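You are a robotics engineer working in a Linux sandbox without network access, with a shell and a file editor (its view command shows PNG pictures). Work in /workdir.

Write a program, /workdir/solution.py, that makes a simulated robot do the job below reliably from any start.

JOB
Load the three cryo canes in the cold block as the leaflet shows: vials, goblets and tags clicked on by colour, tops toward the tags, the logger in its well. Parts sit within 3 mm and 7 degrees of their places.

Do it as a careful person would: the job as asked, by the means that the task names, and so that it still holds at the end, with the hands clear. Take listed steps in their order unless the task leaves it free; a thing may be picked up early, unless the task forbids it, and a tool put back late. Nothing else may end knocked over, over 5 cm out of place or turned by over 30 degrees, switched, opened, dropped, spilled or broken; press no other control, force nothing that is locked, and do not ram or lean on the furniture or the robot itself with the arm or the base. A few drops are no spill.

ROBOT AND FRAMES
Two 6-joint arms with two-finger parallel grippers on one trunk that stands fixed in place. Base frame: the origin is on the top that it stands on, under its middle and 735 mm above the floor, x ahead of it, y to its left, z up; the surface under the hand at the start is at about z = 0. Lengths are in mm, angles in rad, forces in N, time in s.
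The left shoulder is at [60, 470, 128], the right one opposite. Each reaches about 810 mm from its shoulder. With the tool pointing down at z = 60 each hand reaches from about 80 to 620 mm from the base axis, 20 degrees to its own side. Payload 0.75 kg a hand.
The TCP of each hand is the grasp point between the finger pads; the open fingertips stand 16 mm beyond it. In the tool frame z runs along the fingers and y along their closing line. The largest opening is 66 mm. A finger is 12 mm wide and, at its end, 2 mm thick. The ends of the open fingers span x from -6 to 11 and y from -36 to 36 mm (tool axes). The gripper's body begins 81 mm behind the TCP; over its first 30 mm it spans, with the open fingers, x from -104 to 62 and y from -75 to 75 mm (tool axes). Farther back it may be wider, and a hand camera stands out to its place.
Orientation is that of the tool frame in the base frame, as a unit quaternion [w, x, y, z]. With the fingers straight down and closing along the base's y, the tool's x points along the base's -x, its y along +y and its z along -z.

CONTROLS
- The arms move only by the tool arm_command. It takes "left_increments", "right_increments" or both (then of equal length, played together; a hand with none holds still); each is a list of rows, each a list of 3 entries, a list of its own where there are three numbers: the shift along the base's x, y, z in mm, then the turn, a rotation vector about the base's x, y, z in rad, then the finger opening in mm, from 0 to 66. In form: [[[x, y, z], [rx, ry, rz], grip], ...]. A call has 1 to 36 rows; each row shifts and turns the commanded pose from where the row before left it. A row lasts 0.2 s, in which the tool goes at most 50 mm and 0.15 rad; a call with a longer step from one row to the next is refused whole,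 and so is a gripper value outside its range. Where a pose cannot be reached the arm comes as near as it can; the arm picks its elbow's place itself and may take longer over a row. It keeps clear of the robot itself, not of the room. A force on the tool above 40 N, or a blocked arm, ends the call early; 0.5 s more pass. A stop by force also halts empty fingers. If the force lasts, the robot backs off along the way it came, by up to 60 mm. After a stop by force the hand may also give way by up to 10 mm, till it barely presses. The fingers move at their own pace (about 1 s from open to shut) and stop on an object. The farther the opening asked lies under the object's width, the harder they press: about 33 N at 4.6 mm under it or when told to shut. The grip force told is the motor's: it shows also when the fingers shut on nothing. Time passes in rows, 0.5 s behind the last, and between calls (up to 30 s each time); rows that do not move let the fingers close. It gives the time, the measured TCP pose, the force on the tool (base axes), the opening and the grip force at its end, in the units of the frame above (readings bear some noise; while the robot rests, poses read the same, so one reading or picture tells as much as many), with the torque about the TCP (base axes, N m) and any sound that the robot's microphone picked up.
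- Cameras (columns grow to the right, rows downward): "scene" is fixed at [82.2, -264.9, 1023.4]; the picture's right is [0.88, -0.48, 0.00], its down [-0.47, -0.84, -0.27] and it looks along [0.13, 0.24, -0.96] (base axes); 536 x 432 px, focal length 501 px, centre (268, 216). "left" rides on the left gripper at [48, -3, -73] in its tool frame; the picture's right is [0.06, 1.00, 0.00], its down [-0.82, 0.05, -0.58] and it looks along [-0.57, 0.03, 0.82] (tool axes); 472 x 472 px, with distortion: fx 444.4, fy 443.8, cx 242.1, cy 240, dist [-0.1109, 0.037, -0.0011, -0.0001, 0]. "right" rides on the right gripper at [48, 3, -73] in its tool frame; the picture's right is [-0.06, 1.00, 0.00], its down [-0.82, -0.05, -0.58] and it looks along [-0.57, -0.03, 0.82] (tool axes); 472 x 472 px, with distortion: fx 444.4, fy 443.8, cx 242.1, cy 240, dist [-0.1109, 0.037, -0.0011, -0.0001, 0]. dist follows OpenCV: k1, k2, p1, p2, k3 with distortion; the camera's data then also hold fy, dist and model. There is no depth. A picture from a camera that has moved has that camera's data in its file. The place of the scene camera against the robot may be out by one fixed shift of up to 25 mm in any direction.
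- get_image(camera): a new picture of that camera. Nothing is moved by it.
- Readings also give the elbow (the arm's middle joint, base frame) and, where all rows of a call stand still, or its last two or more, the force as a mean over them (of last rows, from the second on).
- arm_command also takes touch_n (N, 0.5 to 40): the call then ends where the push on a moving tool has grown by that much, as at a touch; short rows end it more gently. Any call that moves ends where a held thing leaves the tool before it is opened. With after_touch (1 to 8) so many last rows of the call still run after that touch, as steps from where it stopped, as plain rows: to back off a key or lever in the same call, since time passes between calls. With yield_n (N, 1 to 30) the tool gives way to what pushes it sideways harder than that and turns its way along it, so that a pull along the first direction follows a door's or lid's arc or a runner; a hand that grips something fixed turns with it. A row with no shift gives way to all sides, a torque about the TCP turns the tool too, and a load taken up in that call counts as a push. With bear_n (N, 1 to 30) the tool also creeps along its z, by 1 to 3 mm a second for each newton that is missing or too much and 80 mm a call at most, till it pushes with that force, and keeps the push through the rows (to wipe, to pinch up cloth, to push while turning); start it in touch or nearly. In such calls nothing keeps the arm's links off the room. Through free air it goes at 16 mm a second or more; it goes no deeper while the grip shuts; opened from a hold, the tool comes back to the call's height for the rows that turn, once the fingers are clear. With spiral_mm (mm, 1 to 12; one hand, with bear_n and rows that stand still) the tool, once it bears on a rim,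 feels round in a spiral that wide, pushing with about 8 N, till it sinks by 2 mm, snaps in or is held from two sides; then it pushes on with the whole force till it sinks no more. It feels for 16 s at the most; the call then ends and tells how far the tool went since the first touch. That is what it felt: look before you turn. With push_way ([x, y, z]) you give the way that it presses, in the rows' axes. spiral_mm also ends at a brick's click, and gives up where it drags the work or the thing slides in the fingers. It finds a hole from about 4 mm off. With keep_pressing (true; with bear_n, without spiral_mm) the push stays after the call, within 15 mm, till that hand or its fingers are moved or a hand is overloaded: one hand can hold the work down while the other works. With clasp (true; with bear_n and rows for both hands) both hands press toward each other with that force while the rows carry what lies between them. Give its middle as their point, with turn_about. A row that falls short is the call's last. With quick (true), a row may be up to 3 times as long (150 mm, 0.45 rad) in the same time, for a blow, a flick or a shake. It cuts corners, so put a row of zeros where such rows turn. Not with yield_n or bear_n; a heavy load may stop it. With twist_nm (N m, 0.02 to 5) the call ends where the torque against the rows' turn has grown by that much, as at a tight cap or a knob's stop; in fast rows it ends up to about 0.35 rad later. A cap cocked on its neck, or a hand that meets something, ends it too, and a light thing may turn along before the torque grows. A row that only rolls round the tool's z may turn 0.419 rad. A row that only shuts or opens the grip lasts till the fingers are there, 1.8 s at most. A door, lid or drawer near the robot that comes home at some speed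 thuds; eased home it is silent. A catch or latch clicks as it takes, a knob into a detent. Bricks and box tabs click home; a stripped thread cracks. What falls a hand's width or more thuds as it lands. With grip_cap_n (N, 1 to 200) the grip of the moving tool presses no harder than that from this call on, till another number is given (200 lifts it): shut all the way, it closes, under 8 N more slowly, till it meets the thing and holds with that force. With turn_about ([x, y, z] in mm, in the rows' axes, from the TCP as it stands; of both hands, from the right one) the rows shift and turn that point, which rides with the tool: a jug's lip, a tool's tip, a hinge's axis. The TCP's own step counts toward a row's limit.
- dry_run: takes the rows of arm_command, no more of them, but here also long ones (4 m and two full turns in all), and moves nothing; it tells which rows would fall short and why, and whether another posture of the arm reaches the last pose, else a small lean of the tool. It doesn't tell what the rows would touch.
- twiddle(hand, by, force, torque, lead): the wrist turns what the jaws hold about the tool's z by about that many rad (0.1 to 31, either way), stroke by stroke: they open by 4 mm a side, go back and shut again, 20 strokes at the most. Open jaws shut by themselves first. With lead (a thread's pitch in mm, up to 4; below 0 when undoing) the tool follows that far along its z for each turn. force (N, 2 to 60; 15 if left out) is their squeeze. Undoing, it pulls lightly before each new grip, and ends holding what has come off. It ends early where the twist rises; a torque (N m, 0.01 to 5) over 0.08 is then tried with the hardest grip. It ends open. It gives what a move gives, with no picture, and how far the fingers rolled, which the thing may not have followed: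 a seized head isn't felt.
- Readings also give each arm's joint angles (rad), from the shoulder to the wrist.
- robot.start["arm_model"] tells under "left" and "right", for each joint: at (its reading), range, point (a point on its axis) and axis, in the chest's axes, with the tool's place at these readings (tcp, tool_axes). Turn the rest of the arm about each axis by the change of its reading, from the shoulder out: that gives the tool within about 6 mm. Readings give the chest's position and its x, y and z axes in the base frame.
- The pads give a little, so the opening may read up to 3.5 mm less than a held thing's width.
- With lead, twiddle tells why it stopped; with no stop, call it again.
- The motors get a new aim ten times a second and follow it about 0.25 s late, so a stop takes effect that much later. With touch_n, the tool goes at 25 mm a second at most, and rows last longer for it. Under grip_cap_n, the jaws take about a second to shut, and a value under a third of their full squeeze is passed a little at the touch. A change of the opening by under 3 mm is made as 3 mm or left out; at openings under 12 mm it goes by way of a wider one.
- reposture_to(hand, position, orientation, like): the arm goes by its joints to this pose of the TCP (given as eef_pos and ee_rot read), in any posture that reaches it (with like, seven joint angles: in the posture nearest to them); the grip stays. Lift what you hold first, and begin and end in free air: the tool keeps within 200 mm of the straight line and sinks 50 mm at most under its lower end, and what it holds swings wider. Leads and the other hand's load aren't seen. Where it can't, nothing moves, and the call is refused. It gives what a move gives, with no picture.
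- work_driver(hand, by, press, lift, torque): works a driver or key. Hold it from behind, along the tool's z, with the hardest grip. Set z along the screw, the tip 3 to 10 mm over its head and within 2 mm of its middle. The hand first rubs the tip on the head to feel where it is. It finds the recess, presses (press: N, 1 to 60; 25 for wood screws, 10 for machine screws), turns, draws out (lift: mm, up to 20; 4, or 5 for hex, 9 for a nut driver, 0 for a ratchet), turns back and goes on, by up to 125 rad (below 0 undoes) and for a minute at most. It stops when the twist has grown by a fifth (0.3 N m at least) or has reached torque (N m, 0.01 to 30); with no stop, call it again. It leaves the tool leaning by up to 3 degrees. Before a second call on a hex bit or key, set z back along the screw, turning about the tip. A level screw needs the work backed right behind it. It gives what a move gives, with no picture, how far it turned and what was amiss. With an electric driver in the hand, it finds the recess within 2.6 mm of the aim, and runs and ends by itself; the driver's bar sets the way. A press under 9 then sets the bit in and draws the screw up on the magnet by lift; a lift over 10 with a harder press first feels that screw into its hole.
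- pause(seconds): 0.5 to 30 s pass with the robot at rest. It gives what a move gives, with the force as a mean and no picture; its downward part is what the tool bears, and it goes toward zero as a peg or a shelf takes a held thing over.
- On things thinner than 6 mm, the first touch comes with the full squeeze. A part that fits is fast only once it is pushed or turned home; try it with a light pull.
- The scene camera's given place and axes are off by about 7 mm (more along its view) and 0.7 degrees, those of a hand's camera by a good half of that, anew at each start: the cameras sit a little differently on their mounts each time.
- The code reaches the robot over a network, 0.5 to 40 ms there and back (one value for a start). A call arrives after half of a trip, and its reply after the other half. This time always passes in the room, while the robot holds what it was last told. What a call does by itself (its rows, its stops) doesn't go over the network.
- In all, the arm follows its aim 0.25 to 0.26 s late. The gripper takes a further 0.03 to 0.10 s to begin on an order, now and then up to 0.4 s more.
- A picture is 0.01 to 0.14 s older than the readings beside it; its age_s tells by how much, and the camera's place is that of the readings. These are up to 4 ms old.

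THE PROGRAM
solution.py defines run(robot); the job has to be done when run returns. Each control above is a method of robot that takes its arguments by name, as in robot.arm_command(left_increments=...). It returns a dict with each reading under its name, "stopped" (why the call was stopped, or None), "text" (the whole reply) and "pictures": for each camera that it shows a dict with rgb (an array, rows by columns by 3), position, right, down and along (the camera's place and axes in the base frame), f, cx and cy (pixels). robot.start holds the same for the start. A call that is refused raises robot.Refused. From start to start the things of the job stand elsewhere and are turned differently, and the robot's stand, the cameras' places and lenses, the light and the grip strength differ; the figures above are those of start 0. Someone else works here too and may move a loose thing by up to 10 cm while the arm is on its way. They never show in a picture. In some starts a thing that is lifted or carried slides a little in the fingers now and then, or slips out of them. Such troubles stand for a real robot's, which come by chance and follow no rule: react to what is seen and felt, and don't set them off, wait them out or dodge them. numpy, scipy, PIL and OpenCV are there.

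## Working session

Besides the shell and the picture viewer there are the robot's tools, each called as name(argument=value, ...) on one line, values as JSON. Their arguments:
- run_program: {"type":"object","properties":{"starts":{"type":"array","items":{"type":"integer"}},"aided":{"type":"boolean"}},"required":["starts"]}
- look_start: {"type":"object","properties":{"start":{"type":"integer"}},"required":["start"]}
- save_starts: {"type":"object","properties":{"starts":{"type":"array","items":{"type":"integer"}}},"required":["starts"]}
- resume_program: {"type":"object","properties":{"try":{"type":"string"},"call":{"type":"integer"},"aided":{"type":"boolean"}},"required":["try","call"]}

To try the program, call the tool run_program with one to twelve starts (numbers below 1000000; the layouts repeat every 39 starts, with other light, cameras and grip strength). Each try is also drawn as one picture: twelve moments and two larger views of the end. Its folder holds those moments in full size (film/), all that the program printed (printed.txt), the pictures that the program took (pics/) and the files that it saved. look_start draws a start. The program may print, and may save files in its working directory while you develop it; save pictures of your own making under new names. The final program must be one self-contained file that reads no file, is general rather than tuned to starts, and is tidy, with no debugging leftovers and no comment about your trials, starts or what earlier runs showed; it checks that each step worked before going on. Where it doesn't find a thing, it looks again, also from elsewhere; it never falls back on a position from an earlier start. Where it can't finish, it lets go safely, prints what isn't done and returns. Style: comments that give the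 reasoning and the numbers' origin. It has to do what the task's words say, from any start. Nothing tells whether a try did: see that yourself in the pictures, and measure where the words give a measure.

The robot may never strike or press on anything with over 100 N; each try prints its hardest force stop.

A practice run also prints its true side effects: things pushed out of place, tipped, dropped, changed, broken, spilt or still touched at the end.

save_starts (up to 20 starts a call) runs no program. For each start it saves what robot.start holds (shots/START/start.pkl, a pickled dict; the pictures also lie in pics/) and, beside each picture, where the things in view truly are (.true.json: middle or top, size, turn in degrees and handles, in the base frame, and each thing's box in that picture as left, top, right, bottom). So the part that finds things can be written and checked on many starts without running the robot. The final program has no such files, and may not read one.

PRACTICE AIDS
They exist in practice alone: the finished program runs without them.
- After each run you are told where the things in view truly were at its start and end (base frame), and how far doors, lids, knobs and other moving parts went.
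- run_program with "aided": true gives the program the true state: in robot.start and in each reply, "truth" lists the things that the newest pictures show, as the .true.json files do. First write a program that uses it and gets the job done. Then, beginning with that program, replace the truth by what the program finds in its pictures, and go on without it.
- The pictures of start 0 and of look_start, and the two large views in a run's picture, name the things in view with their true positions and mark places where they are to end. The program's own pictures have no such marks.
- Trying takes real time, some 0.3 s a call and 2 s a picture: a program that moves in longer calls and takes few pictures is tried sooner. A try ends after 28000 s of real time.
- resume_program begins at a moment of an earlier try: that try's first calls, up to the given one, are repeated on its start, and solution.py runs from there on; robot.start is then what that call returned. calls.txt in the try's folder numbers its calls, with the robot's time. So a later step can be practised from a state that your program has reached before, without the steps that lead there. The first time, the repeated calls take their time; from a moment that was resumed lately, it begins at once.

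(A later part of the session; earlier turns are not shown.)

```bash
cd /workdir; sed -n 288,342p src/80_job.py; cat src/60_room.py src/70_bench.py
```

```text
        if standing and part.pose[2, 2] > 0.7:
            return standing
        return standing + [part.laid(place + [0, 0, part.radius], heading) for heading in np.radians(range(0, 360, 45))]

    def relay(self, part, seat):
        """The cheapest way to a place of rest, with the cost of going on to the seat from there, or None."""
        best, onward = None, []
        for rest in self.rests(part, [self.nearest_arm(at[:3, 3]) for at in (part.pose, seat.pose)]):
            second = self.plan(Part(part.kind, part.colour, rest), [seat.pose], without=part)
            onward.append((RELAY_COST + (second.cost if second else 50), rest))
        for cost, rest in sorted(onward, key=lambda option: option[0]):
            first = self.plan(part, [rest])
            if first:
                first.cost += cost
                best = cheapest([best, first])
            if best and best.cost < cost + 4:
                break
        return best

    def choose(self, seat):
        """The next move for this seat, and whether it ends there or at a place of rest."""
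        parts = self.search(seat)
        # One that has fallen on the block may be in the way of others.
        if seat.tries < TRIES / 2:
            parts = [part for part in parts if part.pose[2, 3] > BLOCK_TOP] or parts
        parts.sort(key=lambda part: np.linalg.norm(part.pose[:3, 3] - seat.pose[:3, 3]))
        direct = None
        for part in parts:
            direct = self.plan(part, [seat.pose], limit=direct.cost if direct else np.inf) or direct
        # One that would not click may have been misjudged, and on the bare mat it can be seen better.
        if direct and direct.part.balked:
            direct.cost += 30
        if direct and direct.cost < RELAY_COST + 2:
            return direct, True
        for part in parts:
            best = cheapest([direct, self.relay(part, seat)])
            if best:
                return best, best is direct
        # There is no room for the fingers, so a loose neighbour has to make way.
        for other in self.bench.parts:
            points = apply(other.pose, outline_points(other))
            if not other.seat and any(part.shape.distance(apply(inverse(part.pose), points), 15).min() < 15
                                      for part in parts if part is not other):
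                aside = self.plan(other, self.rests(other, [self.nearest_arm(other.pose[:3, 3])]))
                if aside:
                    return aside, False
        for part in parts:
            self.bench.forget(part)
        raise Trouble('no hand can get at it')

    # -------- taking a part and putting it down

    def lookout(self, plan):
        """The hand's pose over the part, drawn back or raised so that the camera has all of the part in view."""
        arm, hand = plan.arm, plan.start @ plan.grip

# ---------------------------------------------------------------- room for the hand

def finger_points(opening):
    """Points on the fingers, which are wedges: the slopes are those of their edges in the pictures."""
    back = np.array([0, 2, 4, 7, 10, 13, 17, 22, 28, 36, 46, 58, 72, 88.0])[:, None, None]
    xs = -5 - 0.365 * back + np.linspace(0, 1, 5)[:, None] * (10 + 0.565 * back)
    ys = np.minimum(opening / 2 + 0.1 * back + np.array([0, 0.5, 1]) * (2.2 + 0.33 * back), 75)
    one = np.stack(np.broadcast_arrays(xs, ys, -back), -1).reshape(-1, 3)
    return np.r_[one, one * [1, -1, 1]]


# The gripper's body as the task gives it, kept as wide up to the wrist, and the camera on it.
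BODY_POINTS = np.array([*itertools.product(np.linspace(-108, 59, 9), np.linspace(-75, 75, 8), (-97, -127, -160)),
                        *itertools.product((-50, 50), (-50, 50), (-200, -250)),
                        *itertools.product((30, 64), (-22, 0, 22), (-76, -97))], float)


def clearance(points, bodies, enough=30.0):
    """The least distance of the points from the table and the bodies, up to enough."""
    low, high = points.min(0), points.max(0)
    least = min(low[2], enough)
    for body in bodies:
        origin = body.pose[:3, 3]
        if least >= 0 and np.linalg.norm(origin - np.clip(origin, low, high)) < body.shape.reach + least:
            local = (points - origin) @ body.pose[:3, :3]
            near = ((local > body.shape.bounds[0] - least) & (local < body.shape.bounds[1] + least)).all(1)
            if near.any():
                least = body.shape.distance(local[near], least).min()
    return least


def comfortable(q, margin=0.0):
    return q is not None and (q > PLAN_LOWEST + margin).all() and (q < PLAN_HIGHEST - margin).all()


def outline_points(part):
    """Points over a part's surface, in its own frame."""
    return part.shape.edges(np.array([300.0, 0, 0]))[::3, :3]


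def robot_feet(base):
    """The arms' feet and the pole between them, as the scene pictures show them."""
    rods = [rod('black', 42, 0, 900)] + [rod('black', 105, 0, 25, *shoulder(side)[:2]) for side in SIDES.values()]
    return Body(Shape(rods=rods), base)


# ---------------------------------------------------------------- ways to hold a part

def twins(part, at, tilts=(0,)):
    """The poses that are as good as this one: rolled about a round part's axis.

    A part that lies keeps its y axis level, or tilts it by so many degrees.
    """
    if part.kind == 'cane':
        return [at]
    rolls = range(0, 360, 20) if abs(at[2, 2]) > 0.7 else [side + tilt for tilt in tilts for side in (0, 180)]
    return [at @ pose(turn=rot_z(roll)) for roll in np.radians(rolls)]


def rolled_like(part, at, like):
    """The pose at, rolled about a round part's axis to come nearest to the pose like."""
    y = at[:3, :3].T @ like[:3, 1]
    return at if part.kind == 'cane' else at @ pose(turn=rot_z(np.arctan2(-y[0], y[1])))


def grips(part):
    """Poses of the hand in the part's frame, each with the width that it grips and a cost."""
    width = 2 * part.radius
    if part.kind == 'cane':
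        # The lane's rims leave no room beside the strip, so a cane is held by a pair of prongs.
        prongs = [x + a * GOBLET_PRONGS for x in GOBLET_SEATS for a in (-1, 1)] if part.colour == 'green' else \
                 [x + a * VIAL_PRONGS for x in VIAL_SEATS for a in (-1, 1)]
        return [(pose((x, 0, 5.5 + 5 * abs(np.sin(lean))), hand_turn(yaw, lean)), width, abs(x) / 25)
                for x in prongs if abs(x) < 45 for yaw in (0, np.pi) for lean in np.radians(range(-24, 25, 8))]
    # The fingertips reach 2.8 mm past the axis; a part that lies in a narrow place allows only less.
    middle, reach = {'vial': (0, 18), 'goblet': (0, 33), 'tag': (0, 0), 'logger': (9, 9)}[part.kind]
    across = [(pose((0, 0, middle + shift), hand_turn(0, lean)) @ pose((0, 0, depth)), width, abs(shift) / 9 + extra)
              for shift in range(-reach, reach + 1, 3) for lean in np.radians(np.arange(-180, 180, 7.5))
              for depth, extra in ((2.8, 0), (1.2, 3)) if not (extra and (part.stands or shift % 6))]
    if part.stands or part.kind == 'goblet':
        return across
    # Where there is no room beside it, it can be taken by its ends.
    length = np.ptp(part.shape.bounds[:, 2])
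    return across + [(pose(turn=rot_y(np.pi / 2) @ rot_z(yaw) @ rot_y(lean)) @ pose((0, 0, 1.2)), length, 5)
                     for yaw in (np.pi / 2, -np.pi / 2) for lean in np.radians(range(-24, 25, 12))]


# ---------------------------------------------------------------- what lies where

class Seat:
    """Where a part is to end: a pose in the kit's frame, or in the frame of another seat's part."""

    def __init__(self, kind, colour, at, on=None, number=None):
        self.kind, self.colour, self.at, self.on, self.number = kind, colour, at, on, number
        self.part, self.tries = None, 0

    def __str__(self):
        return str(Part(self.kind, self.colour, self.at)) + (f' no. {self.number}' if self.number else '')

    @property
    def pose(self):
        if self.on is None:
            return self.at
        return (self.on.part or self.on).pose @ self.at

    @property
    def done(self):
        return self.part is not None and (self.part.clicked or self.on is None)

    def occupy(self, part, clicked):
        part.pose, part.seat, part.host = self.pose, self, self.on and self.on.part
        self.part, part.clicked = part, clicked and self.on is not None

    def vacate(self):
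        """The part in it counts as loose again."""
        self.part.seat = self.part.host = None
        self.part = None

    def takes(self, at, grain):
        """Whether a part that was seen in this pose, at so many mm a pixel, is in the seat.

        The limits lie between a seat's play and its rim; the logger is either in its well or far off.
        """
        off, blur = inverse(self.pose) @ at, max(1.0, grain / 0.35)
        if self.kind == 'cane':
            aside = np.abs(apply(off, [[-145, 0, 0], [145, 0, 0]])[:, 1]).max()
            return aside < 1.7 * blur and abs(off[0, 3]) < 2.2 * blur and abs(off[1, 2]) < 0.08 * blur
        mm, degrees = (5.0, 15) if self.kind == 'logger' else (2.8, 7)
        return np.linalg.norm(off[:3, 3]) < mm and off[2, 2] > np.cos(np.radians(degrees))


def leaflet_steps():
    """The seats, in the leaflet's order."""
    canes = {colour: Seat('cane', colour, pose((x, LANE_Y, BLOCK_TOP), rot_z(np.pi / 2)))
             for colour, x in LANES.items()}
    tubes = [Seat(kind, colour, pose((x, 0, STRIP + TUBE_RADIUS), rot_y(np.pi / 2)), canes[colour], number)
             for kind, colour, xs in (('vial', 'red', VIAL_SEATS), ('vial', 'blue', VIAL_SEATS),
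                                      ('goblet', 'green', GOBLET_SEATS)) for number, x in enumerate(xs, 1)]
    tags = [Seat('tag', colour, pose((STUD_X, 0, STRIP + 7)), cane) for colour, cane in canes.items()]
    return [*canes.values(), *tubes, *tags, Seat('logger', 'yellow', pose((*WELL, BLOCK_TOP + 23)))]


CELLS = np.array([(x, y, MAT_TOP) for x in range(60, 601, 20) for y in range(-560, 561, 20)], float)
LANE_PLAY = spread((0.25, 0.6, 0.05), (0.01, 0.01, 0.08))


class Bench:
    """The parts known so far. Every hand picture brings them and the arms' calibration up to date."""

    def __init__(self, robot, calibration, card):
        self.robot, self.calibration, self.leaflet = robot, calibration, card
        self.parts = racked_canes()
        self.unseen = np.ones(len(CELLS), bool)
        self.lost = {}  # where a part of each kind and colour was last missed
        self.missed = []  # the parts that went missing and have not been looked for in a seat yet

    def bodies(self, without=None):
        free = [part for part in self.parts if part is not without and not part.host]
        return [KIT, self.leaflet] + free + self.riders(free)

    def riders(self, hosts):
        """The parts that are clicked on these canes, moved to where the canes are now."""
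        riders = [part for part in self.parts if part.host in hosts]
        for part in riders:
            part.pose = part.host.pose @ part.seat.at
        return riders

    def obstacles(self, without=None):
        base = nudge(self.calibration.base, self.calibration.state[:6])
        return self.bodies(without) + [WALLS, robot_feet(base)]

    def loose(self, kind, colour):
        return [part for part in self.parts if (part.kind, part.colour, part.seat) == (kind, colour, None)]

    def look(self, arm, focus=None):
        """Take a hand picture and learn from it, above all where the part in focus is."""
        picture = Picture(self.robot.get_image(camera=arm.name)['pictures'][arm.name])
        expected, doubt, slope = self.calibration.expect(arm.side, arm.q, arm.mount)
        picture.pose = expected.copy()
        self.mask(picture, arm)
        # A cane has a little play in its lane; the one in focus is placed along with the camera.
        canes = [focus] if focus and focus.seat and focus.kind == 'cane' else []
        steady = [KIT] + (canes or [part for part in self.bodies()[2:] if part.seat or part.grain == np.inf])
        for boldness in (1, 1, 4):
            before = {thing: thing.pose.copy() for thing in [picture] + canes}
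            match = Match(picture, self.with_load(arm, picture), steady,
                          {picture: boldness * doubt, **{cane: LANE_PLAY for cane in canes}})
            picture.located = match.score > 0.55 and match.count > 25
            if picture.located:
                self.calibration.correct(arm.side, arm.q, arm.mount, slope, picture.pose, match.cov[picture])
                break
            for thing, at in before.items():
                thing.pose = at
        if picture.located and self.leaflet is LEAFLET:
            self.leaflet = find_leaflet(picture)
        bodies = self.with_load(arm, picture)
        picture.sort_hues(bodies)
        if arm.load:
            self.fit_load(picture, arm, bodies)
        if picture.located or np.trace(doubt[:3, :3]) < 50:
            self.update(picture, arm, focus)
        return picture

    def with_load(self, arm, picture):
        if not arm.load:
            return self.bodies()
        arm.load.pose = picture.pose @ inverse(arm.mount) @ arm.hold
        return self.bodies() + [arm.load] + self.riders([arm.load])

    def mask(self, picture, arm):
        """Hide the robot in the picture, but not the logger or a load in the fingers' shade, which are as dark."""
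        picture.hide_robot()
        for body in self.with_load(arm, picture)[2:]:
            if body.kind == 'logger' or body is arm.load:
                points = apply(body.pose, outline_points(body))
                points = points[(points - picture.pose[:3, 3]) @ picture.pose[:3, 2] > 40]
                if len(points):
                    picture.hidden &= ~picture.cover(points, 14)
        for finger in np.split(finger_points(arm.width if arm.load else arm.opening), 2):
            picture.hidden |= picture.cover(apply(picture.pose @ inverse(arm.mount), finger[finger[:, 2] > -50]), 2)

    def fit_load(self, picture, arm, bodies):
        """Measure how the part sits in the fingers. They centre it, but it can slide and pitch between them."""
        hand, load = picture.pose @ inverse(arm.mount), arm.load
        turn = np.kron(np.eye(2), hand[:3, :3])
        for boldness in (1, 3):
            doubt = spread((2 * boldness, 0.4, 0.8 * boldness), (1.0, 2.5 * boldness, 1.0))
            load.pose = hand @ arm.hold
            for share in (1, 0.3):
                match = Match(picture, bodies, [load], {load: share * turn @ doubt @ turn.T})
            picture.load_score = match.score
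            if picture.load_score > 0.55:
                if load.kind == 'goblet':
                    turn_to_straws(picture, self.bodies(), load)
                arm.hold = inverse(hand) @ rolled_like(load, load.pose, hand @ arm.hold)
                break
        load.pose = hand @ arm.hold

    def update(self, picture, arm, focus):
        """Refit or forget the loose parts in view, and add the ones that are new."""
        load = [arm.load] + self.riders([arm.load]) if arm.load else []
        for part in [part for part in self.parts if not part.seat]:
            grain, bodies = picture.grain(part.pose[:3, 3]), self.bodies() + load
            if grain > COARSEST or (part.pose[:3, 3] - picture.pose[:3, 3]) @ picture.pose[:3, 2] < 40:
                continue
            _, agree, in_view = weigh(picture, bodies, part)
            if in_view > {'cane': 0.25, 'goblet': 0.4}.get(part.kind, 0.6):
                if part is focus or agree < 0.7 or grain < 0.7 * part.grain:
                    edges = fit(picture, bodies, part)
                    if edges < 0.25 or weigh(picture, bodies, part)[1] < 0.5:
                        self.forget(part)
        for part in find_parts(picture, self.bodies() + load, COARSEST):
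            if sum(other.shape is part.shape for other in {*self.parts, *load}
                   if other.seat or other in load) < STOCK[part.kind, part.colour]:
                self.add(part)
        around = CELLS[:, None] + 22 * np.array([[1, 0, 0], [-1, 0, 0], [0, 1, 0], [0, -1, 0], [0, 0, 1]])
        offsets = CELLS - picture.pose[:3, 3]
        self.unseen &= ~(picture.shows(picture.project(around)).all(1) & (unit(offsets) @ picture.pose[:3, 2] > 0.75)
                         & (np.linalg.norm(offsets, axis=1) < 0.9 * COARSEST * picture.focal[0]))

    def add(self, part):
        """Take up a part, in place of any that a piece of it was mistaken for.

        A cane that was lost sight of gets back what is clicked on it.
        """
        self.parts = [other for other in self.parts if other.seat or other.colour != part.colour
                      or part.shape.distance(apply(inverse(part.pose), [other.pose[:3, 3]]), 9)[0] > 0] + [part]
        for rider in self.parts:
            if rider.host and rider.host.shape is part.shape:
                rider.host = part

    def forget(self, part):
        """The part is no longer where it was, so what lies round there has to be looked at anew."""
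        if part in self.parts:
            self.parts.remove(part)
        if part.seat:
            part.seat.vacate()
        self.lost[part.kind, part.colour] = part.pose[:2, 3]
        self.missed.append(part)
        self.unseen |= np.linalg.norm(CELLS[:, :2] - part.pose[:2, 3], axis=1) < 160

    def sighting(self, picture, part):
        """Whether the picture shows the place of a seated part, and the part's pose if it is there."""
        bodies, believed = self.bodies(), part.pose
        if part not in bodies or weigh(picture, bodies, part)[2] < (0.1 if part.kind == 'cane' else 0.4):
            return False, None
        turns = {'cane': (0.3, 6, 0.5), 'goblet': (1, 1, 1)}.get(part.kind, (3, 3, 3))
        for share in (1.0, 0.4):
            match = Match(picture, bodies, [part], {part: share ** 2 * spread((1.2, 1.2, 0.8), turns)})
        # Glare can take a part's colour away, so good edges are enough.
        gain, agree, _ = weigh(picture, bodies, part)
        there = match.score > (0.4 if agree > 0.55 else 0.6)
        if part.kind == 'cane':
            along, gains = cane_colour(picture, bodies, part)
            there &= gains[(abs(along) > 150) & (abs(along) < 190)].clip(0).sum() < 12  # nothing sticks out
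        else:
            there &= gain > -0.35 * np.ptp(part.ends())  # the empty seat would not look more like this
        found, part.pose = part.pose, believed
        return True, (found if there else None)

    def check(self, picture, part):
        """Whether the picture shows a part in its seat (None: it can't tell); if not, the part counts as loose."""
        shown, found = self.sighting(picture, part)
        if not shown or not picture.located:
            return None
        # What has clicked cannot be half in its seat.
        if found is not None and (part.clicked or part.seat.takes(found, picture.grain(found[:3, 3]))):
            return True
        if found is None:
            self.forget(part)
        else:
            part.pose = found
            part.seat.vacate()
        return False

    def free_place(self, part, roots):
        """A point on bare mat or table with room for the part, in good reach from these shoulders."""
        radius, obstacles = np.abs(part.shape.bounds).max() + 18, self.obstacles(part)
        offsets = np.arange(-radius, radius, 2.5)
        disc = np.array([(x, y, 0) for x in offsets for y in offsets if np.hypot(x, y) < radius])
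        reach = np.abs(np.linalg.norm(CELLS[:, None, :2] - np.array(roots)[:, :2], axis=2) - 400).max(1)
        cost = np.maximum(reach, 90) + 0.2 * np.linalg.norm(CELLS - part.pose[:3, 3], axis=1) + 200 * self.unseen
        # The gripper's body needs room beside the pole and in front of the leaflet.
        cost += 500 * ((np.linalg.norm(CELLS - self.calibration.base[:3, 3], axis=1) < 180) | (CELLS[:, 0] > 450))
        for cell in CELLS[np.argsort(cost)]:
            heights = ground(cell + disc, obstacles)
            if np.ptp(heights) < 0.5 and heights.max() < MAT_TOP + 0.5:
                return np.r_[cell[:2], heights.max()]
        raise Trouble('there is no free place to lay it down')
```

```bash
cd /workdir; cat src/10_head.py src/20_arm.py
```

```text
"""Load three cryo canes in the cold block as the leaflet shows.

All poses are 4 x 4 matrices in the kit's frame: z up from the table, the lanes along y with their
colour marks toward +y, x away from the robot. Lengths are in mm, angles in rad, forces in N.

The arms' readings are degrees off the truth, so every hand picture is matched against a model of
the kit, and each match corrects a model of that arm's errors. The sizes of the kit and its parts
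were measured by matching this model to hand pictures taken from many sides.
"""
import itertools

import cv2
import numpy as np
from scipy.linalg import block_diag
from scipy.ndimage import gaussian_filter1d, maximum_filter1d
from scipy.spatial.transform import Rotation


# ---------------------------------------------------------------- geometry

def rot_x(a):
    c, s = np.cos(a), np.sin(a)
    return np.array([[1.0, 0, 0], [0, c, -s], [0, s, c]])


def rot_y(a):
    c, s = np.cos(a), np.sin(a)
    return np.array([[c, 0, s], [0, 1.0, 0], [-s, 0, c]])


def rot_z(a):
    c, s = np.cos(a), np.sin(a)
    return np.array([[c, -s, 0], [s, c, 0], [0, 0, 1.0]])


def pose(place=(0, 0, 0), turn=None):
    T = np.eye(4)
    T[:3, 3] = place
    if turn is not None:
        T[:3, :3] = turn
    return T


def inverse(T):
    return pose(-T[:3, :3].T @ T[:3, 3], T[:3, :3].T)


def apply(T, points):
    return np.asarray(points, float) @ T[:3, :3].T + T[:3, 3]


def nudge(T, step):
    """T shifted by step[:3] and turned about its own origin by the rotation vector step[3:]."""
    return pose(T[:3, 3] + step[:3], cv2.Rodrigues(np.array(step[3:], float))[0] @ T[:3, :3])


def gap(A, B):
    """The step that nudges B to A."""
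    return np.r_[A[:3, 3] - B[:3, 3], Rotation.from_matrix(A[:3, :3] @ B[:3, :3].T).as_rotvec()]


def raised(T, height):
    return pose((0, 0, height)) @ T


def unit(v):
    return v / (np.linalg.norm(v, axis=-1, keepdims=True) + 1e-12)


def spread(mm, degrees):
    """Covariance of a pose step from standard deviations (one for all axes, or one each)."""
    return np.diag(np.r_[np.ones(3) * mm, np.ones(3) * np.radians(degrees)] ** 2)


def hand_turn(yaw, lean=0.0):
    """Fingers down, the camera looking along the heading yaw, the tips leaning that way by lean."""
    return rot_z(yaw) @ rot_y(np.pi - lean)


class Trouble(Exception):
    """A step did not work out; the caller looks again and retries."""


# ---------------------------------------------------------------- the arms

SIDES = {'left': -1.0, 'right': 1.0}
# Link lengths and joint ranges as robot.start["arm_model"] gives them.
UPPER_ARM = np.array([59.55, 0.0, 300.0])
FOREARM, HAND = 300.0, 199.7
LOWEST = np.array([-3.054, -1.815, 0.035, -3.054, -1.83, -3.054])
HIGHEST = np.array([3.054, 1.222, 3.107, 3.054, 2.199, 3.054])
# Planned postures stay clear of the stops, the stretched elbow and the straight wrist, and do not
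# put the elbow out behind the table, where no camera looks.
PLAN_LOWEST = np.array([-1.6, -0.7, 0.55, -2.6, 0.2, -2.97])
PLAN_HIGHEST = np.array([1.9, 1.15, 2.85, 2.6, 2.12, 2.97])
# "The hand's pose" is always that of the point midway between the fingertips, with the tool's axes.
TIP = pose((3.6, 0, 16.2))
# Joint stiffness in N m per rad, from the force that a commanded overshoot makes on the block.
STIFFNESS = np.array([90.0, 400.0, 360.0, 22.0, 60.0, 22.0])
# Beyond this distance from its shoulder's axis, no pose of the hand meets the robot.
SHOULDER_ROOM = 250.0
# A joint breaks loose and stops again within about this much of where it is sent.
JUDDER = np.array([2.4, 2.6, 3.0, 2.7, 3.6, 3.5]) * 1e-3


def shoulder(side):
    return np.array([60.0, -470.0 * side, 128.0])


def chain(side, q):
    """The TCP's pose, the joints' axes and a point on each, in the base frame."""
    turn = rot_z(side * q[0])
    upper = turn @ rot_y(q[1])
    fore = upper @ rot_y(q[2])
    roll = fore @ rot_z(side * q[3])
    tool = roll @ rot_y(q[4]) @ rot_z(side * q[5])
    root = shoulder(side)
    elbow = root + upper @ UPPER_ARM
    wrist = elbow + FOREARM * fore[:, 2]
    axes = np.array([side * turn[:, 2], turn[:, 1], turn[:, 1],
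                     side * fore[:, 2], roll[:, 1], side * tool[:, 2]])
    points = np.array([root, root, elbow, wrist, wrist, wrist])
    return pose(wrist + HAND * tool[:, 2], tool), axes, points


def joints_for(side, tcp):
    """The elbow-up posture for a pose of the TCP, or None if it is out of reach."""
    wrist = tcp[:3, 3] - HAND * tcp[:3, 2] - shoulder(side)
    upper, crank = np.linalg.norm(UPPER_ARM), np.arctan2(UPPER_ARM[0], UPPER_ARM[2])
    cosine = (wrist @ wrist - upper ** 2 - FOREARM ** 2) / (2 * upper * FOREARM)
    if abs(cosine) > 1:
        return None
    bend, heading = np.arccos(cosine), np.arctan2(wrist[1], wrist[0])
    lift = (np.arctan2(np.hypot(wrist[0], wrist[1]), wrist[2]) - crank
            - np.arctan2(FOREARM * np.sin(bend), upper + FOREARM * cosine))
    rest = (rot_z(heading) @ rot_y(lift + bend + crank)).T @ tcp[:3, :3]
    return np.array([side * heading, lift, bend + crank, side * np.arctan2(rest[1, 2], rest[0, 2]),
                     np.arccos(np.clip(rest[2, 2], -1, 1)), side * np.arctan2(rest[2, 1], -rest[2, 0])])


def jacobian(side, q, at=TIP):
    tcp, axes, points = chain(side, q)
    return np.r_[np.cross(axes, (tcp @ at)[:3, 3] - points).T, axes.T]


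def weight_torques(side, q):
    """Rough torques of the arm's own weight (N m); only their trend with the posture matters."""
    tcp, axes, points = chain(side, q)
    masses = np.array([points[2], points[3], points[3] + 110 * tcp[:3, 2]])
    newtons = np.array([[8, 7, 9]] * 2 + [[0, 7, 9]] + [[0, 0, 9]] * 3)
    levers = np.einsum('jm,jmc->jc', newtons, masses[None] - points[:, None]) / 1000
    return levers[:, 0] * axes[:, 1] - levers[:, 1] * axes[:, 0]


class Calibration:
    """Kalman filter for where each hand truly is in the kit's frame, given its joint readings.

    The state is the robot's pose and, for each arm, six groups of six: the error of its foot, the
    joints' offsets, gain errors and flex under weight, the error of the hand's seat, and a local
    rest that fades as the arm moves on.
    """
    USUAL = np.array([0.7, 0.2, 1.8, 0.0, 1.2, 0.0])
    LOCAL = spread(0.9, 0.25)
    FADE = 0.6  # joint travel over which the local rest is forgotten

    def __init__(self, base, doubt):
        self.base = base
        per_arm = block_diag(spread(1.5, 0.2), np.diag(np.array([10, 20, 25, 45, 45, 45]) ** 2 / 1e6),
                             np.eye(6) * 0.006 ** 2, np.diag(np.array([0, 1, 1.5, 3, 3, 0]) ** 2 / 1e6),
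                             spread(1.5, 0.5), self.LOCAL)
        self.cov = block_diag(doubt, per_arm, per_arm)
        self.state = np.zeros(len(self.cov))
        self.last_seen = {}

    @staticmethod
    def rows(side):
        return np.r_[0:6, np.arange(36) + (6 if side < 0 else 42)]

    def hand(self, side, q, state=None):
        state = self.state[self.rows(side)] if state is None else state
        robot, foot, offset, gain, flex, seat, local = state.reshape(7, 6)
        true_q = q + offset + gain * (q - self.USUAL) + flex * weight_torques(side, q)
        root = pose(shoulder(side))
        hand = nudge(root, foot) @ inverse(root) @ chain(side, true_q)[0] @ nudge(TIP, seat)
        return nudge(nudge(self.base, robot) @ hand, local)

    def expect(self, side, q, mount):
        """The camera's expected pose, its covariance, and its slope in the state."""
        local = self.rows(side)[-6:]
        keep = np.exp(-(np.linalg.norm((q - self.last_seen.get(side, q)) * [1, 1, 1, .4, .4, .3])
                        / self.FADE) ** 1.5)
        self.last_seen[side] = q.copy()
        self.state[local] *= keep
        self.cov[local] *= keep
        self.cov[:, local] *= keep
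        self.cov[np.ix_(local, local)] += (1 - keep ** 2) * self.LOCAL + spread(0.25, 0.06)
        rows = self.rows(side)
        camera = self.hand(side, q) @ mount
        slope = np.zeros((6, len(self.state)))
        for row, step in zip(rows, np.eye(len(rows)) * 1e-5):
            slope[:, row] = gap(self.hand(side, q, self.state[rows] + step) @ mount, camera) * 1e5
        return camera, slope @ self.cov @ slope.T, slope

    def correct(self, side, q, mount, slope, camera, cov):
        """Take over a camera pose and covariance that were fitted with expect()'s as the prior."""
        prior = slope @ self.cov @ slope.T
        gain = self.cov @ slope.T @ np.linalg.inv(prior)
        for _ in range(3):
            self.state += gain @ gap(camera, self.hand(side, q) @ mount)
        self.cov -= gain @ (prior - cov) @ gain.T
        self.cov = (self.cov + self.cov.T) / 2


class Arm:
    """One arm. The robot takes only steps of its commanded pose, so that pose is tracked here.

    A soft joint with friction rests behind its command: by its sag, plus or minus a dead band,
    depending on the way it last moved. Both grow with its load and are learned from each free move.
    """

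    def __init__(self, robot, name):
        self.robot, self.name, self.side = robot, name, SIDES[name]
        self.calibration = None
        self.mount = None
        self.grip = 66.0
        self.load = None  # the part in the fingers
        self.hold = None  # its pose in the hand's frame
        self.width = None  # its width between the fingers
        self.clicked = False
        self.read(robot.start)
        self.first_tcp, self.first_opening = chain(self.side, self.q)[0], self.opening
        self.command = self.q.copy()
        # Per joint, in mrad: constant, sag per N m, dead band, dead band per N m.
        self.lag_terms = np.array([[0, 0, 3, 0], [0, -2.2, 5.5, 1.1], [0, -1.7, 4.5, 0.8],
                                   [0, -8, 2.2, 0], [0, -8, 3.5, 0], [0, 0, 2.5, 0]], float)
        self.lag_cov = np.tile(np.diag([1.5, 0.7, 0.8, 0.25]) ** 2, (6, 1, 1))

    def read(self, reply):
        self.reply = reply
        self.clicked |= any(sound in str(reply.get('heard')) for sound in ('snap', 'click'))
        q = np.delete(np.array(reply[self.name + '_joint angles'], float), 2)
        # The TCP's place is given more finely than the joint angles are, so let it refine them.
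        J = jacobian(self.side, q, np.eye(4))[:3]
        miss = np.array(reply[self.name + '_eef_pos']) - chain(self.side, q)[0][:3, 3]
        self.q = q + J.T @ np.linalg.solve(J @ J.T + 2e4 * np.eye(3), miss)
        self.opening = float(reply[self.name + '_opening'])
        self.force = np.array(reply.get(self.name + '_mean force', reply[self.name + '_contact_force']))

    def hand(self, q=None):
        return self.calibration.hand(self.side, self.q if q is None else q)

    def root(self):
        return apply(self.calibration.base, shoulder(self.side))

    def holds(self):
        """Whether the fingers are shut on something as wide as the load; the pads give by about 1.3 mm."""
        return abs(self.opening + 1.3 - self.width) < 2.5

    def posture(self, hand):
        """The joint readings at which the hand truly has this pose, or None if there are none."""
        base = nudge(self.calibration.base, self.calibration.state[:6])
        tcp = inverse(base) @ hand @ inverse(TIP)
        for _ in range(3):
            q = joints_for(self.side, tcp)
            if q is None:
                return None
            tcp = tcp @ TIP @ inverse(self.hand(q)) @ hand @ inverse(TIP)
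        q = joints_for(self.side, tcp)
        if q is None or np.any(q < LOWEST + 0.03) or np.any(q > HIGHEST - 0.03):
            return None
        # The elbow, some 50 mm thick each way, keeps 30 mm from the wall.
        return q if apply(base, chain(self.side, q)[2][2])[1] > SIDE_WALL + 80 else None

    def allows(self, postures):
        """Whether the robot, which keeps clear of its own shoulder, would go through these postures."""
        tcps = [chain(self.side, q)[0] for q in [self.command, *postures[::-1][::len(postures) // 36 + 1][::-1]]]
        if min(np.linalg.norm((tcp[:3, 3] - shoulder(self.side))[:2]) for tcp in tcps[1:]) > SHOULDER_ROOM:
            return True
        rows = [[step[:3].tolist(), step[3:].tolist(), self.grip] for step in map(gap, tcps[1:], tcps)]
        return f'{self.name} hand would fall short' not in self.robot.dry_run(**{self.name + '_increments': rows})

    def allows_pose(self, hand, opening):
        """Whether the hand can come down to this pose with that opening, with 6 mm to spare for its lag."""
        away = (hand[:3, 3] - self.root()) * [1, 1, 0]
        if np.linalg.norm(away) > SHOULDER_ROOM:
            return True
        # The robot answers for the fingers as they are now; wider ones are like a hand that is nearer.
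        nearer = pose(-unit(away) * (6 + (opening - self.opening) / 2 * abs(unit(away) @ hand[:3, 1])))
        down = [self.posture(raised(nearer @ hand, up)) for up in (max(0, 190 - hand[2, 3]), 50, 25, 0)]
        if any(q is None for q in down):
            return False
        return self.allows([*np.linspace(self.command, down[0], 9)[1:], *down[1:]])

    def lag_basis(self, q, way):
        load = weight_torques(self.side, q)
        return np.c_[np.ones(6), load, way, way * np.abs(load)]

    def lag(self, q, way):
        return (self.lag_basis(q, way) * self.lag_terms).sum(1) / 1000

    def learn_lag(self, moved):
        basis = self.lag_basis(self.q, np.sign(moved))
        surprise = 1000 * (self.command - self.q - self.lag(self.q, np.sign(moved)))
        for j in np.flatnonzero((np.abs(moved) > 0.012) & (np.abs(surprise) < 20)):
            cov = self.lag_cov[j] + np.diag([0.15, 0.02, 0.05, 0.01]) ** 2
            gain = cov @ basis[j] / (basis[j] @ cov @ basis[j] + (1000 * JUDDER[j]) ** 2)
            self.lag_terms[j] += gain * surprise[j]
            self.lag_cov[j] = cov - np.outer(gain, basis[j] @ cov)

    def anchor(self, q):
        """Make the commanded pose known: this control sets it outright."""
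        tcp = chain(self.side, q)[0]
        turn = np.roll(Rotation.from_matrix(tcp[:3, :3]).as_quat(), 1)
        self.read(self.robot.reposture_to(hand=self.name, position=tcp[:3, 3].tolist(),
                                          orientation=turn.tolist(), like=np.insert(q, 2, 0).tolist()))
        self.command = q.copy()

    def send(self, commands, rest=0):
        """Step the command through these postures, one row each unless a row would be too long."""
        rows, last = [], self.command
        for command in commands:
            command = np.clip(command, LOWEST + 0.005, HIGHEST - 0.005)
            for count in itertools.count(1):
                tcps = [chain(self.side, last + (command - last) * k / count)[0] for k in range(count + 1)]
                steps = np.array([gap(b, a) for a, b in zip(tcps, tcps[1:])])
                if (np.linalg.norm(steps.reshape(-1, 2, 3), axis=2) < [45, 0.145]).all():
                    break
            rows += [[step[:3].tolist(), step[3:].tolist(), self.grip] for step in steps]
            last = command
        rows += [[[0, 0, 0], [0, 0, 0], self.grip]] * rest
        for first in range(0, len(rows), 36):
            self.read(self.robot.arm_command(**{self.name + '_increments': rows[first:first + 36]}))
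            stopped = self.reply['stopped']
            if stopped or f'{self.name} hand out of reach' in self.reply['text']:
                # The robot has then changed the commanded pose by itself.
                self.command = self.unloaded()
                self.anchor(self.command)
                raise Trouble(f'the {self.name} arm {stopped or "fell short"}')
        self.command = last

    def follow(self, postures, rest=0):
        """Move through these joint readings, with each joint commanded ahead by its lag."""
        q, command, commands, moved = self.q, self.command, [], np.zeros(6)
        for goal in postures:
            moving = np.abs(goal - q) > 1e-3
            way = np.sign(goal - q)
            if not commands:
                # Take up most of the dead bands first, so that all joints start together.
                ready = q + self.lag(q, 0.6 * way)
                commands.append(np.where(moving & (way * (ready - command) > 0), ready, command))
            command = np.where(moving, goal + self.lag(goal, way), command)
            moved = np.where(moving, goal - q + moved * (np.sign(moved) == way), moved)
            q = np.where(moving, goal, q)
            commands.append(command)
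        self.send(commands, rest)
        return moved

    def slide(self, goal, step=12.0, free=True, rest=0):
        """Move the hand to goal along a straight line, about step mm a row."""
        start = self.hand()
        way = gap(goal, start)
        count = int(max(np.linalg.norm(way[:3]) / step, np.linalg.norm(way[3:]) / 0.1)) + 1
        postures = [self.posture(nudge(start, way * (k + 1) / count)) for k in range(count)]
        if any(q is None for q in postures):
            raise Trouble(f'out of the {self.name} arm\'s reach')
        moved = self.follow(postures, rest)
        if free:
            self.learn_lag(moved)

    def settle(self, goal, points, within, tries=10, height=0.2):
        """Trim the pose till these points of the hand's frame are within so many mm of their aims.

        Their height counts only by the given share. Every joint that moves adds its judder, so
        only those are moved that are worth it.
        """
        weights = np.tile([1, 1, height], len(points)) / np.sqrt(len(points))
        trust, last = 1.0, np.zeros(len(weights) + 3)
        for attempt in range(tries + 1):
            here = apply(self.hand(), points)
            error = np.r_[weights * (apply(goal, points) - here).ravel(), 12 * gap(goal, self.hand())[3:]]
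            if np.linalg.norm(error) < within or attempt == tries:
                return np.linalg.norm(error)
            turn = self.calibration.base[:3, :3]
            J = np.r_[weights[:, None] * np.concatenate([turn @ jacobian(self.side, self.q, TIP @ pose(point))[:3]
                                                         for point in points]),
                      12 * turn @ jacobian(self.side, self.q)[3:]]
            best = np.inf
            for chosen in itertools.product((0, 1), repeat=6):
                if any(chosen):
                    part = J * chosen
                    trial = np.linalg.solve(part.T @ part + 1000 * np.eye(6), part.T @ error)
                    cost = np.sum((error - J @ trial) ** 2) + 0.5 * np.sum((part * JUDDER) ** 2) + 1000 * trial @ trial
                    if cost < best:
                        best, step = cost, trial
            if best > 0.9 * error @ error:
                return np.linalg.norm(error)
            # Each joint has its dead band to cross too; an overshoot shows that these are narrower here.
            if error @ last < -0.6 * last @ last:
                trust /= 2
            way, last = np.sign(step), error
            slack = np.maximum(way * (self.q + self.lag(self.q, way) - self.command), 0)
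            self.send([self.command + step + trust * way * slack])

        self.grip = float(opening)
        self.send([], rest=1)

    def press(self, newtons):
        """Press straight down till the reading reaches that force, or something clicks."""
        for _ in range(9):
            # The robot stops at a reading of 40 N in all, and friction shows in it sideways too.
            lacking = min(newtons - self.force[2], 36.5 - np.linalg.norm(self.force))
            if self.clicked or lacking < 1.5:
                return
            beyond = jacobian(self.side, self.q)[2] * -min(lacking, 12) / 1000 / STIFFNESS
            # Joints that last moved the other way have their dead band to cross first.
            way = np.clip(beyond / 0.004, -1, 1)
            slack = np.maximum(np.sign(way) * (self.q + self.lag(self.q, way) - self.command), 0) * np.sign(way)
            self.send([self.command + slack + beyond / 2, self.command + slack + beyond], rest=3)

    def press_home(self, newtons):
        """From a touch: press with that force or till a click, and ease off again to the touch."""
        touch = self.command
        try:
            self.press(newtons)
        except Trouble:
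            return  # a stop by force has eased off already
        self.send([(self.command + touch) / 2, touch], rest=1)

    def unloaded(self):
        """The command that neither pushes nor lifts: as if the hand had just sunk to here."""
        way = np.linalg.lstsq(jacobian(self.side, self.q), [0, 0, -1.0, 0, 0, 0], rcond=None)[0]
        return self.q + self.lag(self.q, np.clip(way * 2e3, -1, 1))

    def relax(self):
        self.send([self.unloaded()], rest=1)
```

```bash
cd /workdir; cat src/30_model.py; ls runs | tail -20
```

```text
# ---------------------------------------------------------------- shapes of things

# Typical colour of each material, lit from above and from the side, as seen in white light. The
# step between two of them tells which way an edge in a picture should run.
PALETTE = {
    'table': ((185, 185, 182), (185, 185, 182)), 'mat': ((106, 118, 123), (70, 80, 85)),
    'steel': ((155, 160, 165), (90, 98, 106)), 'hole': ((70, 72, 80), (70, 72, 80)),
    'white': ((205, 205, 202), (140, 140, 138)), 'paper': ((185, 185, 182), (185, 185, 182)),
    'red cane': ((190, 75, 68), (120, 25, 22)), 'red': ((175, 35, 30), (150, 28, 24)),
    'blue cane': ((80, 125, 190), (22, 50, 125)), 'blue': ((30, 70, 160), (24, 55, 135)),
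    'green cane': ((80, 165, 110), (20, 90, 45)), 'green': ((30, 125, 55), (22, 100, 42)),
    'tube': ((190, 192, 190), (175, 178, 176)), 'pink': ((200, 150, 160), (185, 135, 145)),
    'lid': ((60, 60, 62), (60, 60, 62)), 'black': ((35, 35, 36), (22, 22, 22)),
    'yellow': ((160, 135, 30), (150, 125, 25))}
MATERIAL = {name: i for i, name in enumerate(PALETTE)}
SHADES = np.array(list(PALETTE.values()), float)
HUES = RED, BLUE, GREEN, YELLOW, PINK, BLACK, GREY, GLARE = range(8)
HUE = dict(zip(('red', 'blue', 'green', 'yellow', 'pink', 'black'), HUES))
HUE_OF = np.array([HUE.get(name.split()[0], GREY) for name in PALETTE])
# How well each hue bears out each material: glare pales red to pink and pink to white, blur leaves
# a pink fringe round red, and deep shade turns anything black.
AGREE = np.eye(len(HUES))[HUE_OF]
AGREE[:, BLACK], AGREE[:, GLARE] = np.maximum(AGREE[:, BLACK], 0.5), AGREE[:, GREY]
AGREE[HUE_OF == RED, PINK] = 0.7
AGREE[MATERIAL['pink'], [RED, BLACK, GLARE]] = 0.3, 0.0, 0.7
AGREE[MATERIAL['white'], PINK], AGREE[MATERIAL['lid'], BLACK] = 0.7, 1.0


def box(material, xs, ys, zs, top_xs=None, top_ys=None):
    """A box by its corners; a smaller top makes a chamfer."""
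    corners = []
    for (x0, x1), (y0, y1), z in ((sorted(xs), sorted(ys), zs[0]),
                                  (sorted(top_xs or xs), sorted(top_ys or ys), zs[1])):
        corners += [[x0, y0, z], [x1, y0, z], [x1, y1, z], [x0, y1, z]]
    return MATERIAL[material], corners


def rod(material, radius, z0, z1, x=0.0, y=0.0):
    return MATERIAL[material], x, y, z0, z1, radius


class Shape:
    """Boxes and rods (along z), with samples of their edges and the means to cast rays on them."""
    BOX_EDGES = [(i + a, (i + 1) % 4 + a) for i in range(4) for a in (0, 4)] + [(i, i + 4) for i in range(4)]

    def __init__(self, boxes=(), rods=()):
        self.rods = list(rods)
        self.materials = np.array([material for material, _ in boxes], int)
        corners = np.array([corners for _, corners in boxes], float).reshape(-1, 8, 3)
        sides = unit(np.cross(corners[:, [1, 2, 3, 0]] - corners[:, :4], corners[:, 4:] - corners[:, :4]))
        self.normals = np.concatenate([sides, np.tile([[0, 0, -1.0], [0, 0, 1]], (len(corners), 1, 1))], 1)
        self.offsets = (self.normals * corners[:, [0, 1, 2, 3, 0, 4]]).sum(2)
        self.low, self.high = corners.min(1), corners.max(1)
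        edges = []
        for a, b in ((c[i], c[j]) for c in corners for i, j in self.BOX_EDGES):
            length = np.linalg.norm(b - a)
            if length > 2.4:
                edges.append(self.line(a, b, 2.5 if length < 40 else 5.0))
        for _, x, y, z0, z1, radius in self.rods:
            a = np.linspace(0, 2 * np.pi, int(max(12, 4 * radius)), endpoint=False)
            cos, sin, one = np.cos(a), np.sin(a), np.ones(len(a))
            edges += [np.c_[x + radius * cos, y + radius * sin, z * one, -sin, cos, 0 * one, radius * one]
                      for z in (z0, z1)]
        self.fixed_edges = np.concatenate(edges)
        self.bounds = np.array([self.fixed_edges[:, :3].min(0), self.fixed_edges[:, :3].max(0)])
        self.reach = np.linalg.norm(np.abs(self.bounds).max(0))

    @staticmethod
    def line(a, b, step):
        """Rows of: point, direction, length of the whole edge."""
        length = np.linalg.norm(b - a)
        count = int(np.ceil(length / step))
        along = (np.arange(count)[:, None] + 0.5) / count
        return np.c_[a + along * (b - a), np.tile(np.r_[(b - a) / length, length], (count, 1))]

    def edges(self, eye):
        edges = [self.fixed_edges]
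        for _, x, y, z0, z1, radius in self.rods:
            toward = np.arctan2(eye[1] - y, eye[0] - x)
            aside = np.arccos(min(radius / np.hypot(eye[0] - x, eye[1] - y), 1))
            for a in (toward - aside, toward + aside):
                foot = np.array([x + radius * np.cos(a), y + radius * np.sin(a), z0])
                edges.append(self.line(foot, foot + [0, 0, z1 - z0], 1.6))
        return np.concatenate(edges)

    def cast(self, eye, rays):
        """Distance, material and normal of each ray's first hit."""
        depth = np.full(len(rays), np.inf)
        material, normal = np.zeros(len(rays), int), np.zeros((len(rays), 3))
        rays = np.where(np.abs(rays) < 1e-9, 1e-9, rays)
        if len(self.low):
            middles = (self.low + self.high) / 2 - eye
            radii = np.linalg.norm(self.high - self.low, axis=1) / 2
            ray, which = np.nonzero((middles ** 2).sum(1) - (rays @ middles.T) ** 2 < radii ** 2)
            facing = np.einsum('nfc,nc->nf', self.normals[which], rays[ray])
            facing[np.abs(facing) < 1e-9] = 1e-9
            planes = (self.offsets - self.normals @ eye)[which] / facing
            entries = np.where(facing < 0, planes, -np.inf)
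            face, entry = entries.argmax(1), entries.max(1)
            hit = np.flatnonzero((entry > 0) & (entry < np.where(facing > 0, planes, np.inf).min(1)))
            hit = hit[np.argsort(-entry[hit])]  # the nearest is written last
            depth[ray[hit]] = entry[hit]
            material[ray[hit]] = self.materials[which[hit]]
            normal[ray[hit]] = self.normals[which[hit], face[hit]]
        for made_of, x, y, z0, z1, radius in self.rods:
            start = eye[:2] - [x, y]
            a, b = (rays[:, :2] ** 2).sum(1), rays[:, :2] @ start
            root = np.sqrt(np.maximum(b * b - a * (start @ start - radius ** 2), 0))
            ends = np.sort(np.array([[z0], [z1]]) / rays[:, 2] - eye[2] / rays[:, 2], axis=0)
            entry = np.maximum((-b - root) / a, ends[0])
            hit = (entry < np.minimum((root - b) / a, ends[1])) & (entry > 0) & (entry < depth)
            on_side = (entry > ends[0])[hit, None]
            depth[hit], material[hit] = entry[hit], made_of
            normal[hit, :2] = (start + rays[hit, :2] * entry[hit, None]) / radius * on_side
            normal[hit, 2:] = -np.sign(rays[hit, 2:]) * ~on_side
        return depth, material, normal

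    def distance(self, points, enough):
        """Distance of each point from the shape, up to enough and below zero inside; chamfers are left out."""
        nearest = np.full(len(points), float(enough))
        near = ((self.low < points.max(0) + enough) & (self.high > points.min(0) - enough)).all(1)
        if near.any():
            out = np.maximum(self.low[near] - points[:, None], points[:, None] - self.high[near])
            nearest = (np.linalg.norm(np.maximum(out, 0), axis=2) + np.minimum(out.max(2), 0)).min(1, initial=enough)
        for _, x, y, z0, z1, radius in self.rods:
            out = np.c_[np.hypot(points[:, 0] - x, points[:, 1] - y) - radius,
                        np.maximum(z0 - points[:, 2], points[:, 2] - z1)]
            nearest = np.minimum(nearest, np.linalg.norm(np.maximum(out, 0), axis=1) + np.minimum(out.max(1), 0))
        return nearest


class Body:
    def __init__(self, shape, at=None):
        self.shape = shape
        self.pose = np.eye(4) if at is None else at.copy()


# ---------------------------------------------------------------- the kit

MAT_TOP, BLOCK_TOP = 8.0, 30.0
LANES = {'red': 205.0, 'blue': 241.0, 'green': 277.0}  # x of each lane's middle
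LANE_Y = 20.0
WELL = (308.0, -105.0)
RACK = {'red': -225.0, 'blue': -265.0, 'green': -185.0}  # y at which the canes come, on two rails
RACK_X, RAIL_TOP = 325.0, 16.0
# A cane's frame: x toward its stud, z up from its underside.
STRIP, STUD_X, STUD_TOP = 1.5, 136.0, 9.5
VIAL_SEATS = (98.0, 45.0, -8.0, -61.0, -114.0)
GOBLET_SEATS = (60.0, -68.0)
VIAL_PRONGS, GOBLET_PRONGS, PRONG_TOP = 17.5, 40.0, 11.5
TUBE_RADIUS = 6.3


def kit_shape():
    # The mat's and the block's edges are rounded, so they show a millimetre inside their sizes.
    boxes = [box('mat', (170.8, 479), (-359.3, 398.7), (0, MAT_TOP)),
             box('steel', (183.9, 322.1), (-139, 179), (MAT_TOP, BLOCK_TOP))]
    for colour, x in LANES.items():
        rim = (BLOCK_TOP - 0.01, BLOCK_TOP + 2.8)
        for s in (-1, 1):
            end = LANE_Y + s * 145.9
            boxes += [box('steel', (x + s * 8.9, x + s * 12.25), (LANE_Y - 147.3, LANE_Y + 147.3), rim,
                          top_xs=(x + s * 10.35, x + s * 12.25)),
                      box('steel', (x - 12.25, x + 12.25), (end, end + s * 3.3), rim,
                          top_ys=(end + s * 1.4, end + s * 3.3))]
        boxes.append(box(colour, (x - 11, x + 11), (170.7, 178.7), (BLOCK_TOP, BLOCK_TOP + 0.5)))
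    boxes += [box('white', (x - 4.9, x + 4.9), (-284.7, -165.3), (MAT_TOP, RAIL_TOP)) for x in (235, 415)]
    # Chocks for ten vials and two goblets.
    for a, b in itertools.product((-1, 1), repeat=2):
        chock = (MAT_TOP, MAT_TOP + 6.7)
        for x, y in itertools.product(range(230, 399, 42), (235, 315)):
            boxes.append(box('white', (x + b * 7, x + b * 9.7), (y + a * 15.1, y + a * 20.9), chock))
        for x in (257, 397):
            boxes.append(box('white', (x + a * 37.1, x + a * 42.9), (-315 + b * 7, -315 + b * 9.7), chock))
    top = BLOCK_TOP + 11.5
    return Shape(boxes, [rod('steel', 12.7, BLOCK_TOP, top, *WELL), rod('hole', 10, top - 0.1, top + 0.01, *WELL)])


def cane_shape(colour):
    material = colour + ' cane'
    seats, prongs, stop = ((GOBLET_SEATS, GOBLET_PRONGS, 60.4) if colour == 'green'
                           else (VIAL_SEATS, VIAL_PRONGS, 24.75))
    boxes = [box(material, (-145, 145), (-8.55, 8.55), (0, STRIP))]
    for x, a in itertools.product(seats, (-1, 1)):
        xs = (x + a * prongs - 2.9, x + a * prongs + 2.9)
        for b in (-1, 1):
            boxes += [box(material, xs, (b * 6.8, b * 8.55), (STRIP - 0.01, 10.35)),
                      box(material, xs, (b * 6.8, b * 8.55), (10.35, PRONG_TOP), top_ys=(b * 7.7, b * 8.55))]
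        boxes.append(box(material, (x + a * stop, x + a * (stop + 1.7)), (-5.15, 5.15), (STRIP - 0.01, 5.75),
                         top_xs=(x + a * (stop + 1.1), x + a * (stop + 1.7))))
    return Shape(boxes, [rod(material, 2.87, STRIP, STUD_TOP, STUD_X)])


def round_shape(kind, colour):
    """Vials, goblets, tags and the logger: z runs along the axis from the middle toward the top."""
    return Shape(rods={
        'vial': [rod(colour, 6.4, 12.5, 23.5), rod('tube', 6.3, -8.6, 12.5), rod('pink', 6.3, -19.7, -8.6),
                 rod('tube', 6.3, -23.3, -19.7)],
        'goblet': [rod(colour, 6.3, -58.8, 45), rod('tube', 5.3, 45, 59)],
        'tag': [rod(colour, 7.9, -7, 5.8), rod(colour, 6.9, 5.8, 7), rod('white', 4.6, 7, 7.1)],
        'logger': [rod('steel', 9, -23, -6), rod('black', 9, -6, 11.7), rod('yellow', 9, 11.7, 17.3),
                   rod('black', 9, 17.3, 22.4), rod('lid', 8.6, 22.4, 23)]}[kind])


def leaflet(middle, slack):
    """A card that leans back by 30 degrees behind the mat, taken as a solid wedge and wider by the slack."""
    wedge = box('paper', (0, 150), (-210 - slack, 210 + slack), (0, 312))
    return Body(Shape([wedge]), pose((496, middle, 0), rot_y(np.radians(29))))


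KIT = Body(kit_shape())
LEAFLET = leaflet(0, 35)  # all the room that it may take up, till it has been seen
# The table stands in a corner: the walls begin at its far edge and at its right end.
BACK_WALL, SIDE_WALL = 700.0, -640.0
WALLS = Body(Shape([box('white', (BACK_WALL, BACK_WALL + 200), (SIDE_WALL, 1000), (0, 900)),
                    box('white', (-300, BACK_WALL), (SIDE_WALL - 200, SIDE_WALL), (0, 900))]))


class Part(Body):
    def __init__(self, kind, colour, at):
        super().__init__(PART_SHAPES[kind, colour], at)
        self.kind, self.colour = kind, colour
        self.grain = np.inf  # mm per pixel of the picture that last placed it
        self.seat = None  # the seat that it was seen to be in
        self.host = None  # the cane that it sits on
        self.clicked = False  # whether it was heard to click there
        self.straws = 0.0  # for a goblet, the evidence so far that its straws are at its top
        self.balked = False  # whether it lies where it would not click

    def __str__(self):
        return self.kind if self.kind == 'logger' else f'{self.colour} {self.kind}'

    @property
    def radius(self):
        return self.shape.bounds[1, 1]

    @property
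    def long_axis(self):
        return 0 if self.kind == 'cane' else 2

    @property
    def stands(self):
        return abs(self.pose[2, self.long_axis]) > 0.7

    def laid(self, middle, heading, slope=0.0):
        """Its pose when lying with its top toward that heading."""
        return pose(middle, rot_z(heading) @ rot_y((0 if self.kind == 'cane' else np.pi / 2) - slope))

    def ends(self):
        """The ends of its long axis, in its own frame."""
        return np.outer(self.shape.bounds[:, self.long_axis], np.eye(3)[self.long_axis])

    def heading(self):
        return np.arctan2(self.pose[1, self.long_axis], self.pose[0, self.long_axis])


STOCK = {**{('cane', colour): 1 for colour in LANES}, ('vial', 'red'): 5, ('vial', 'blue'): 5,
         ('goblet', 'green'): 2, **{('tag', colour): 1 for colour in LANES}, ('logger', 'yellow'): 1}
PART_SHAPES = {(kind, colour): cane_shape(colour) if kind == 'cane' else round_shape(kind, colour)
               for kind, colour in STOCK}

021_start25
021_start6
021_start63
021_start9
022_start29
022_start30
022_start31
022_start32
022_start33
022_start35
022_start37
022_start38
023_start101
023_start102
023_start103
023_start104
023_start105
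023_start106
023_start107
023_start108
```

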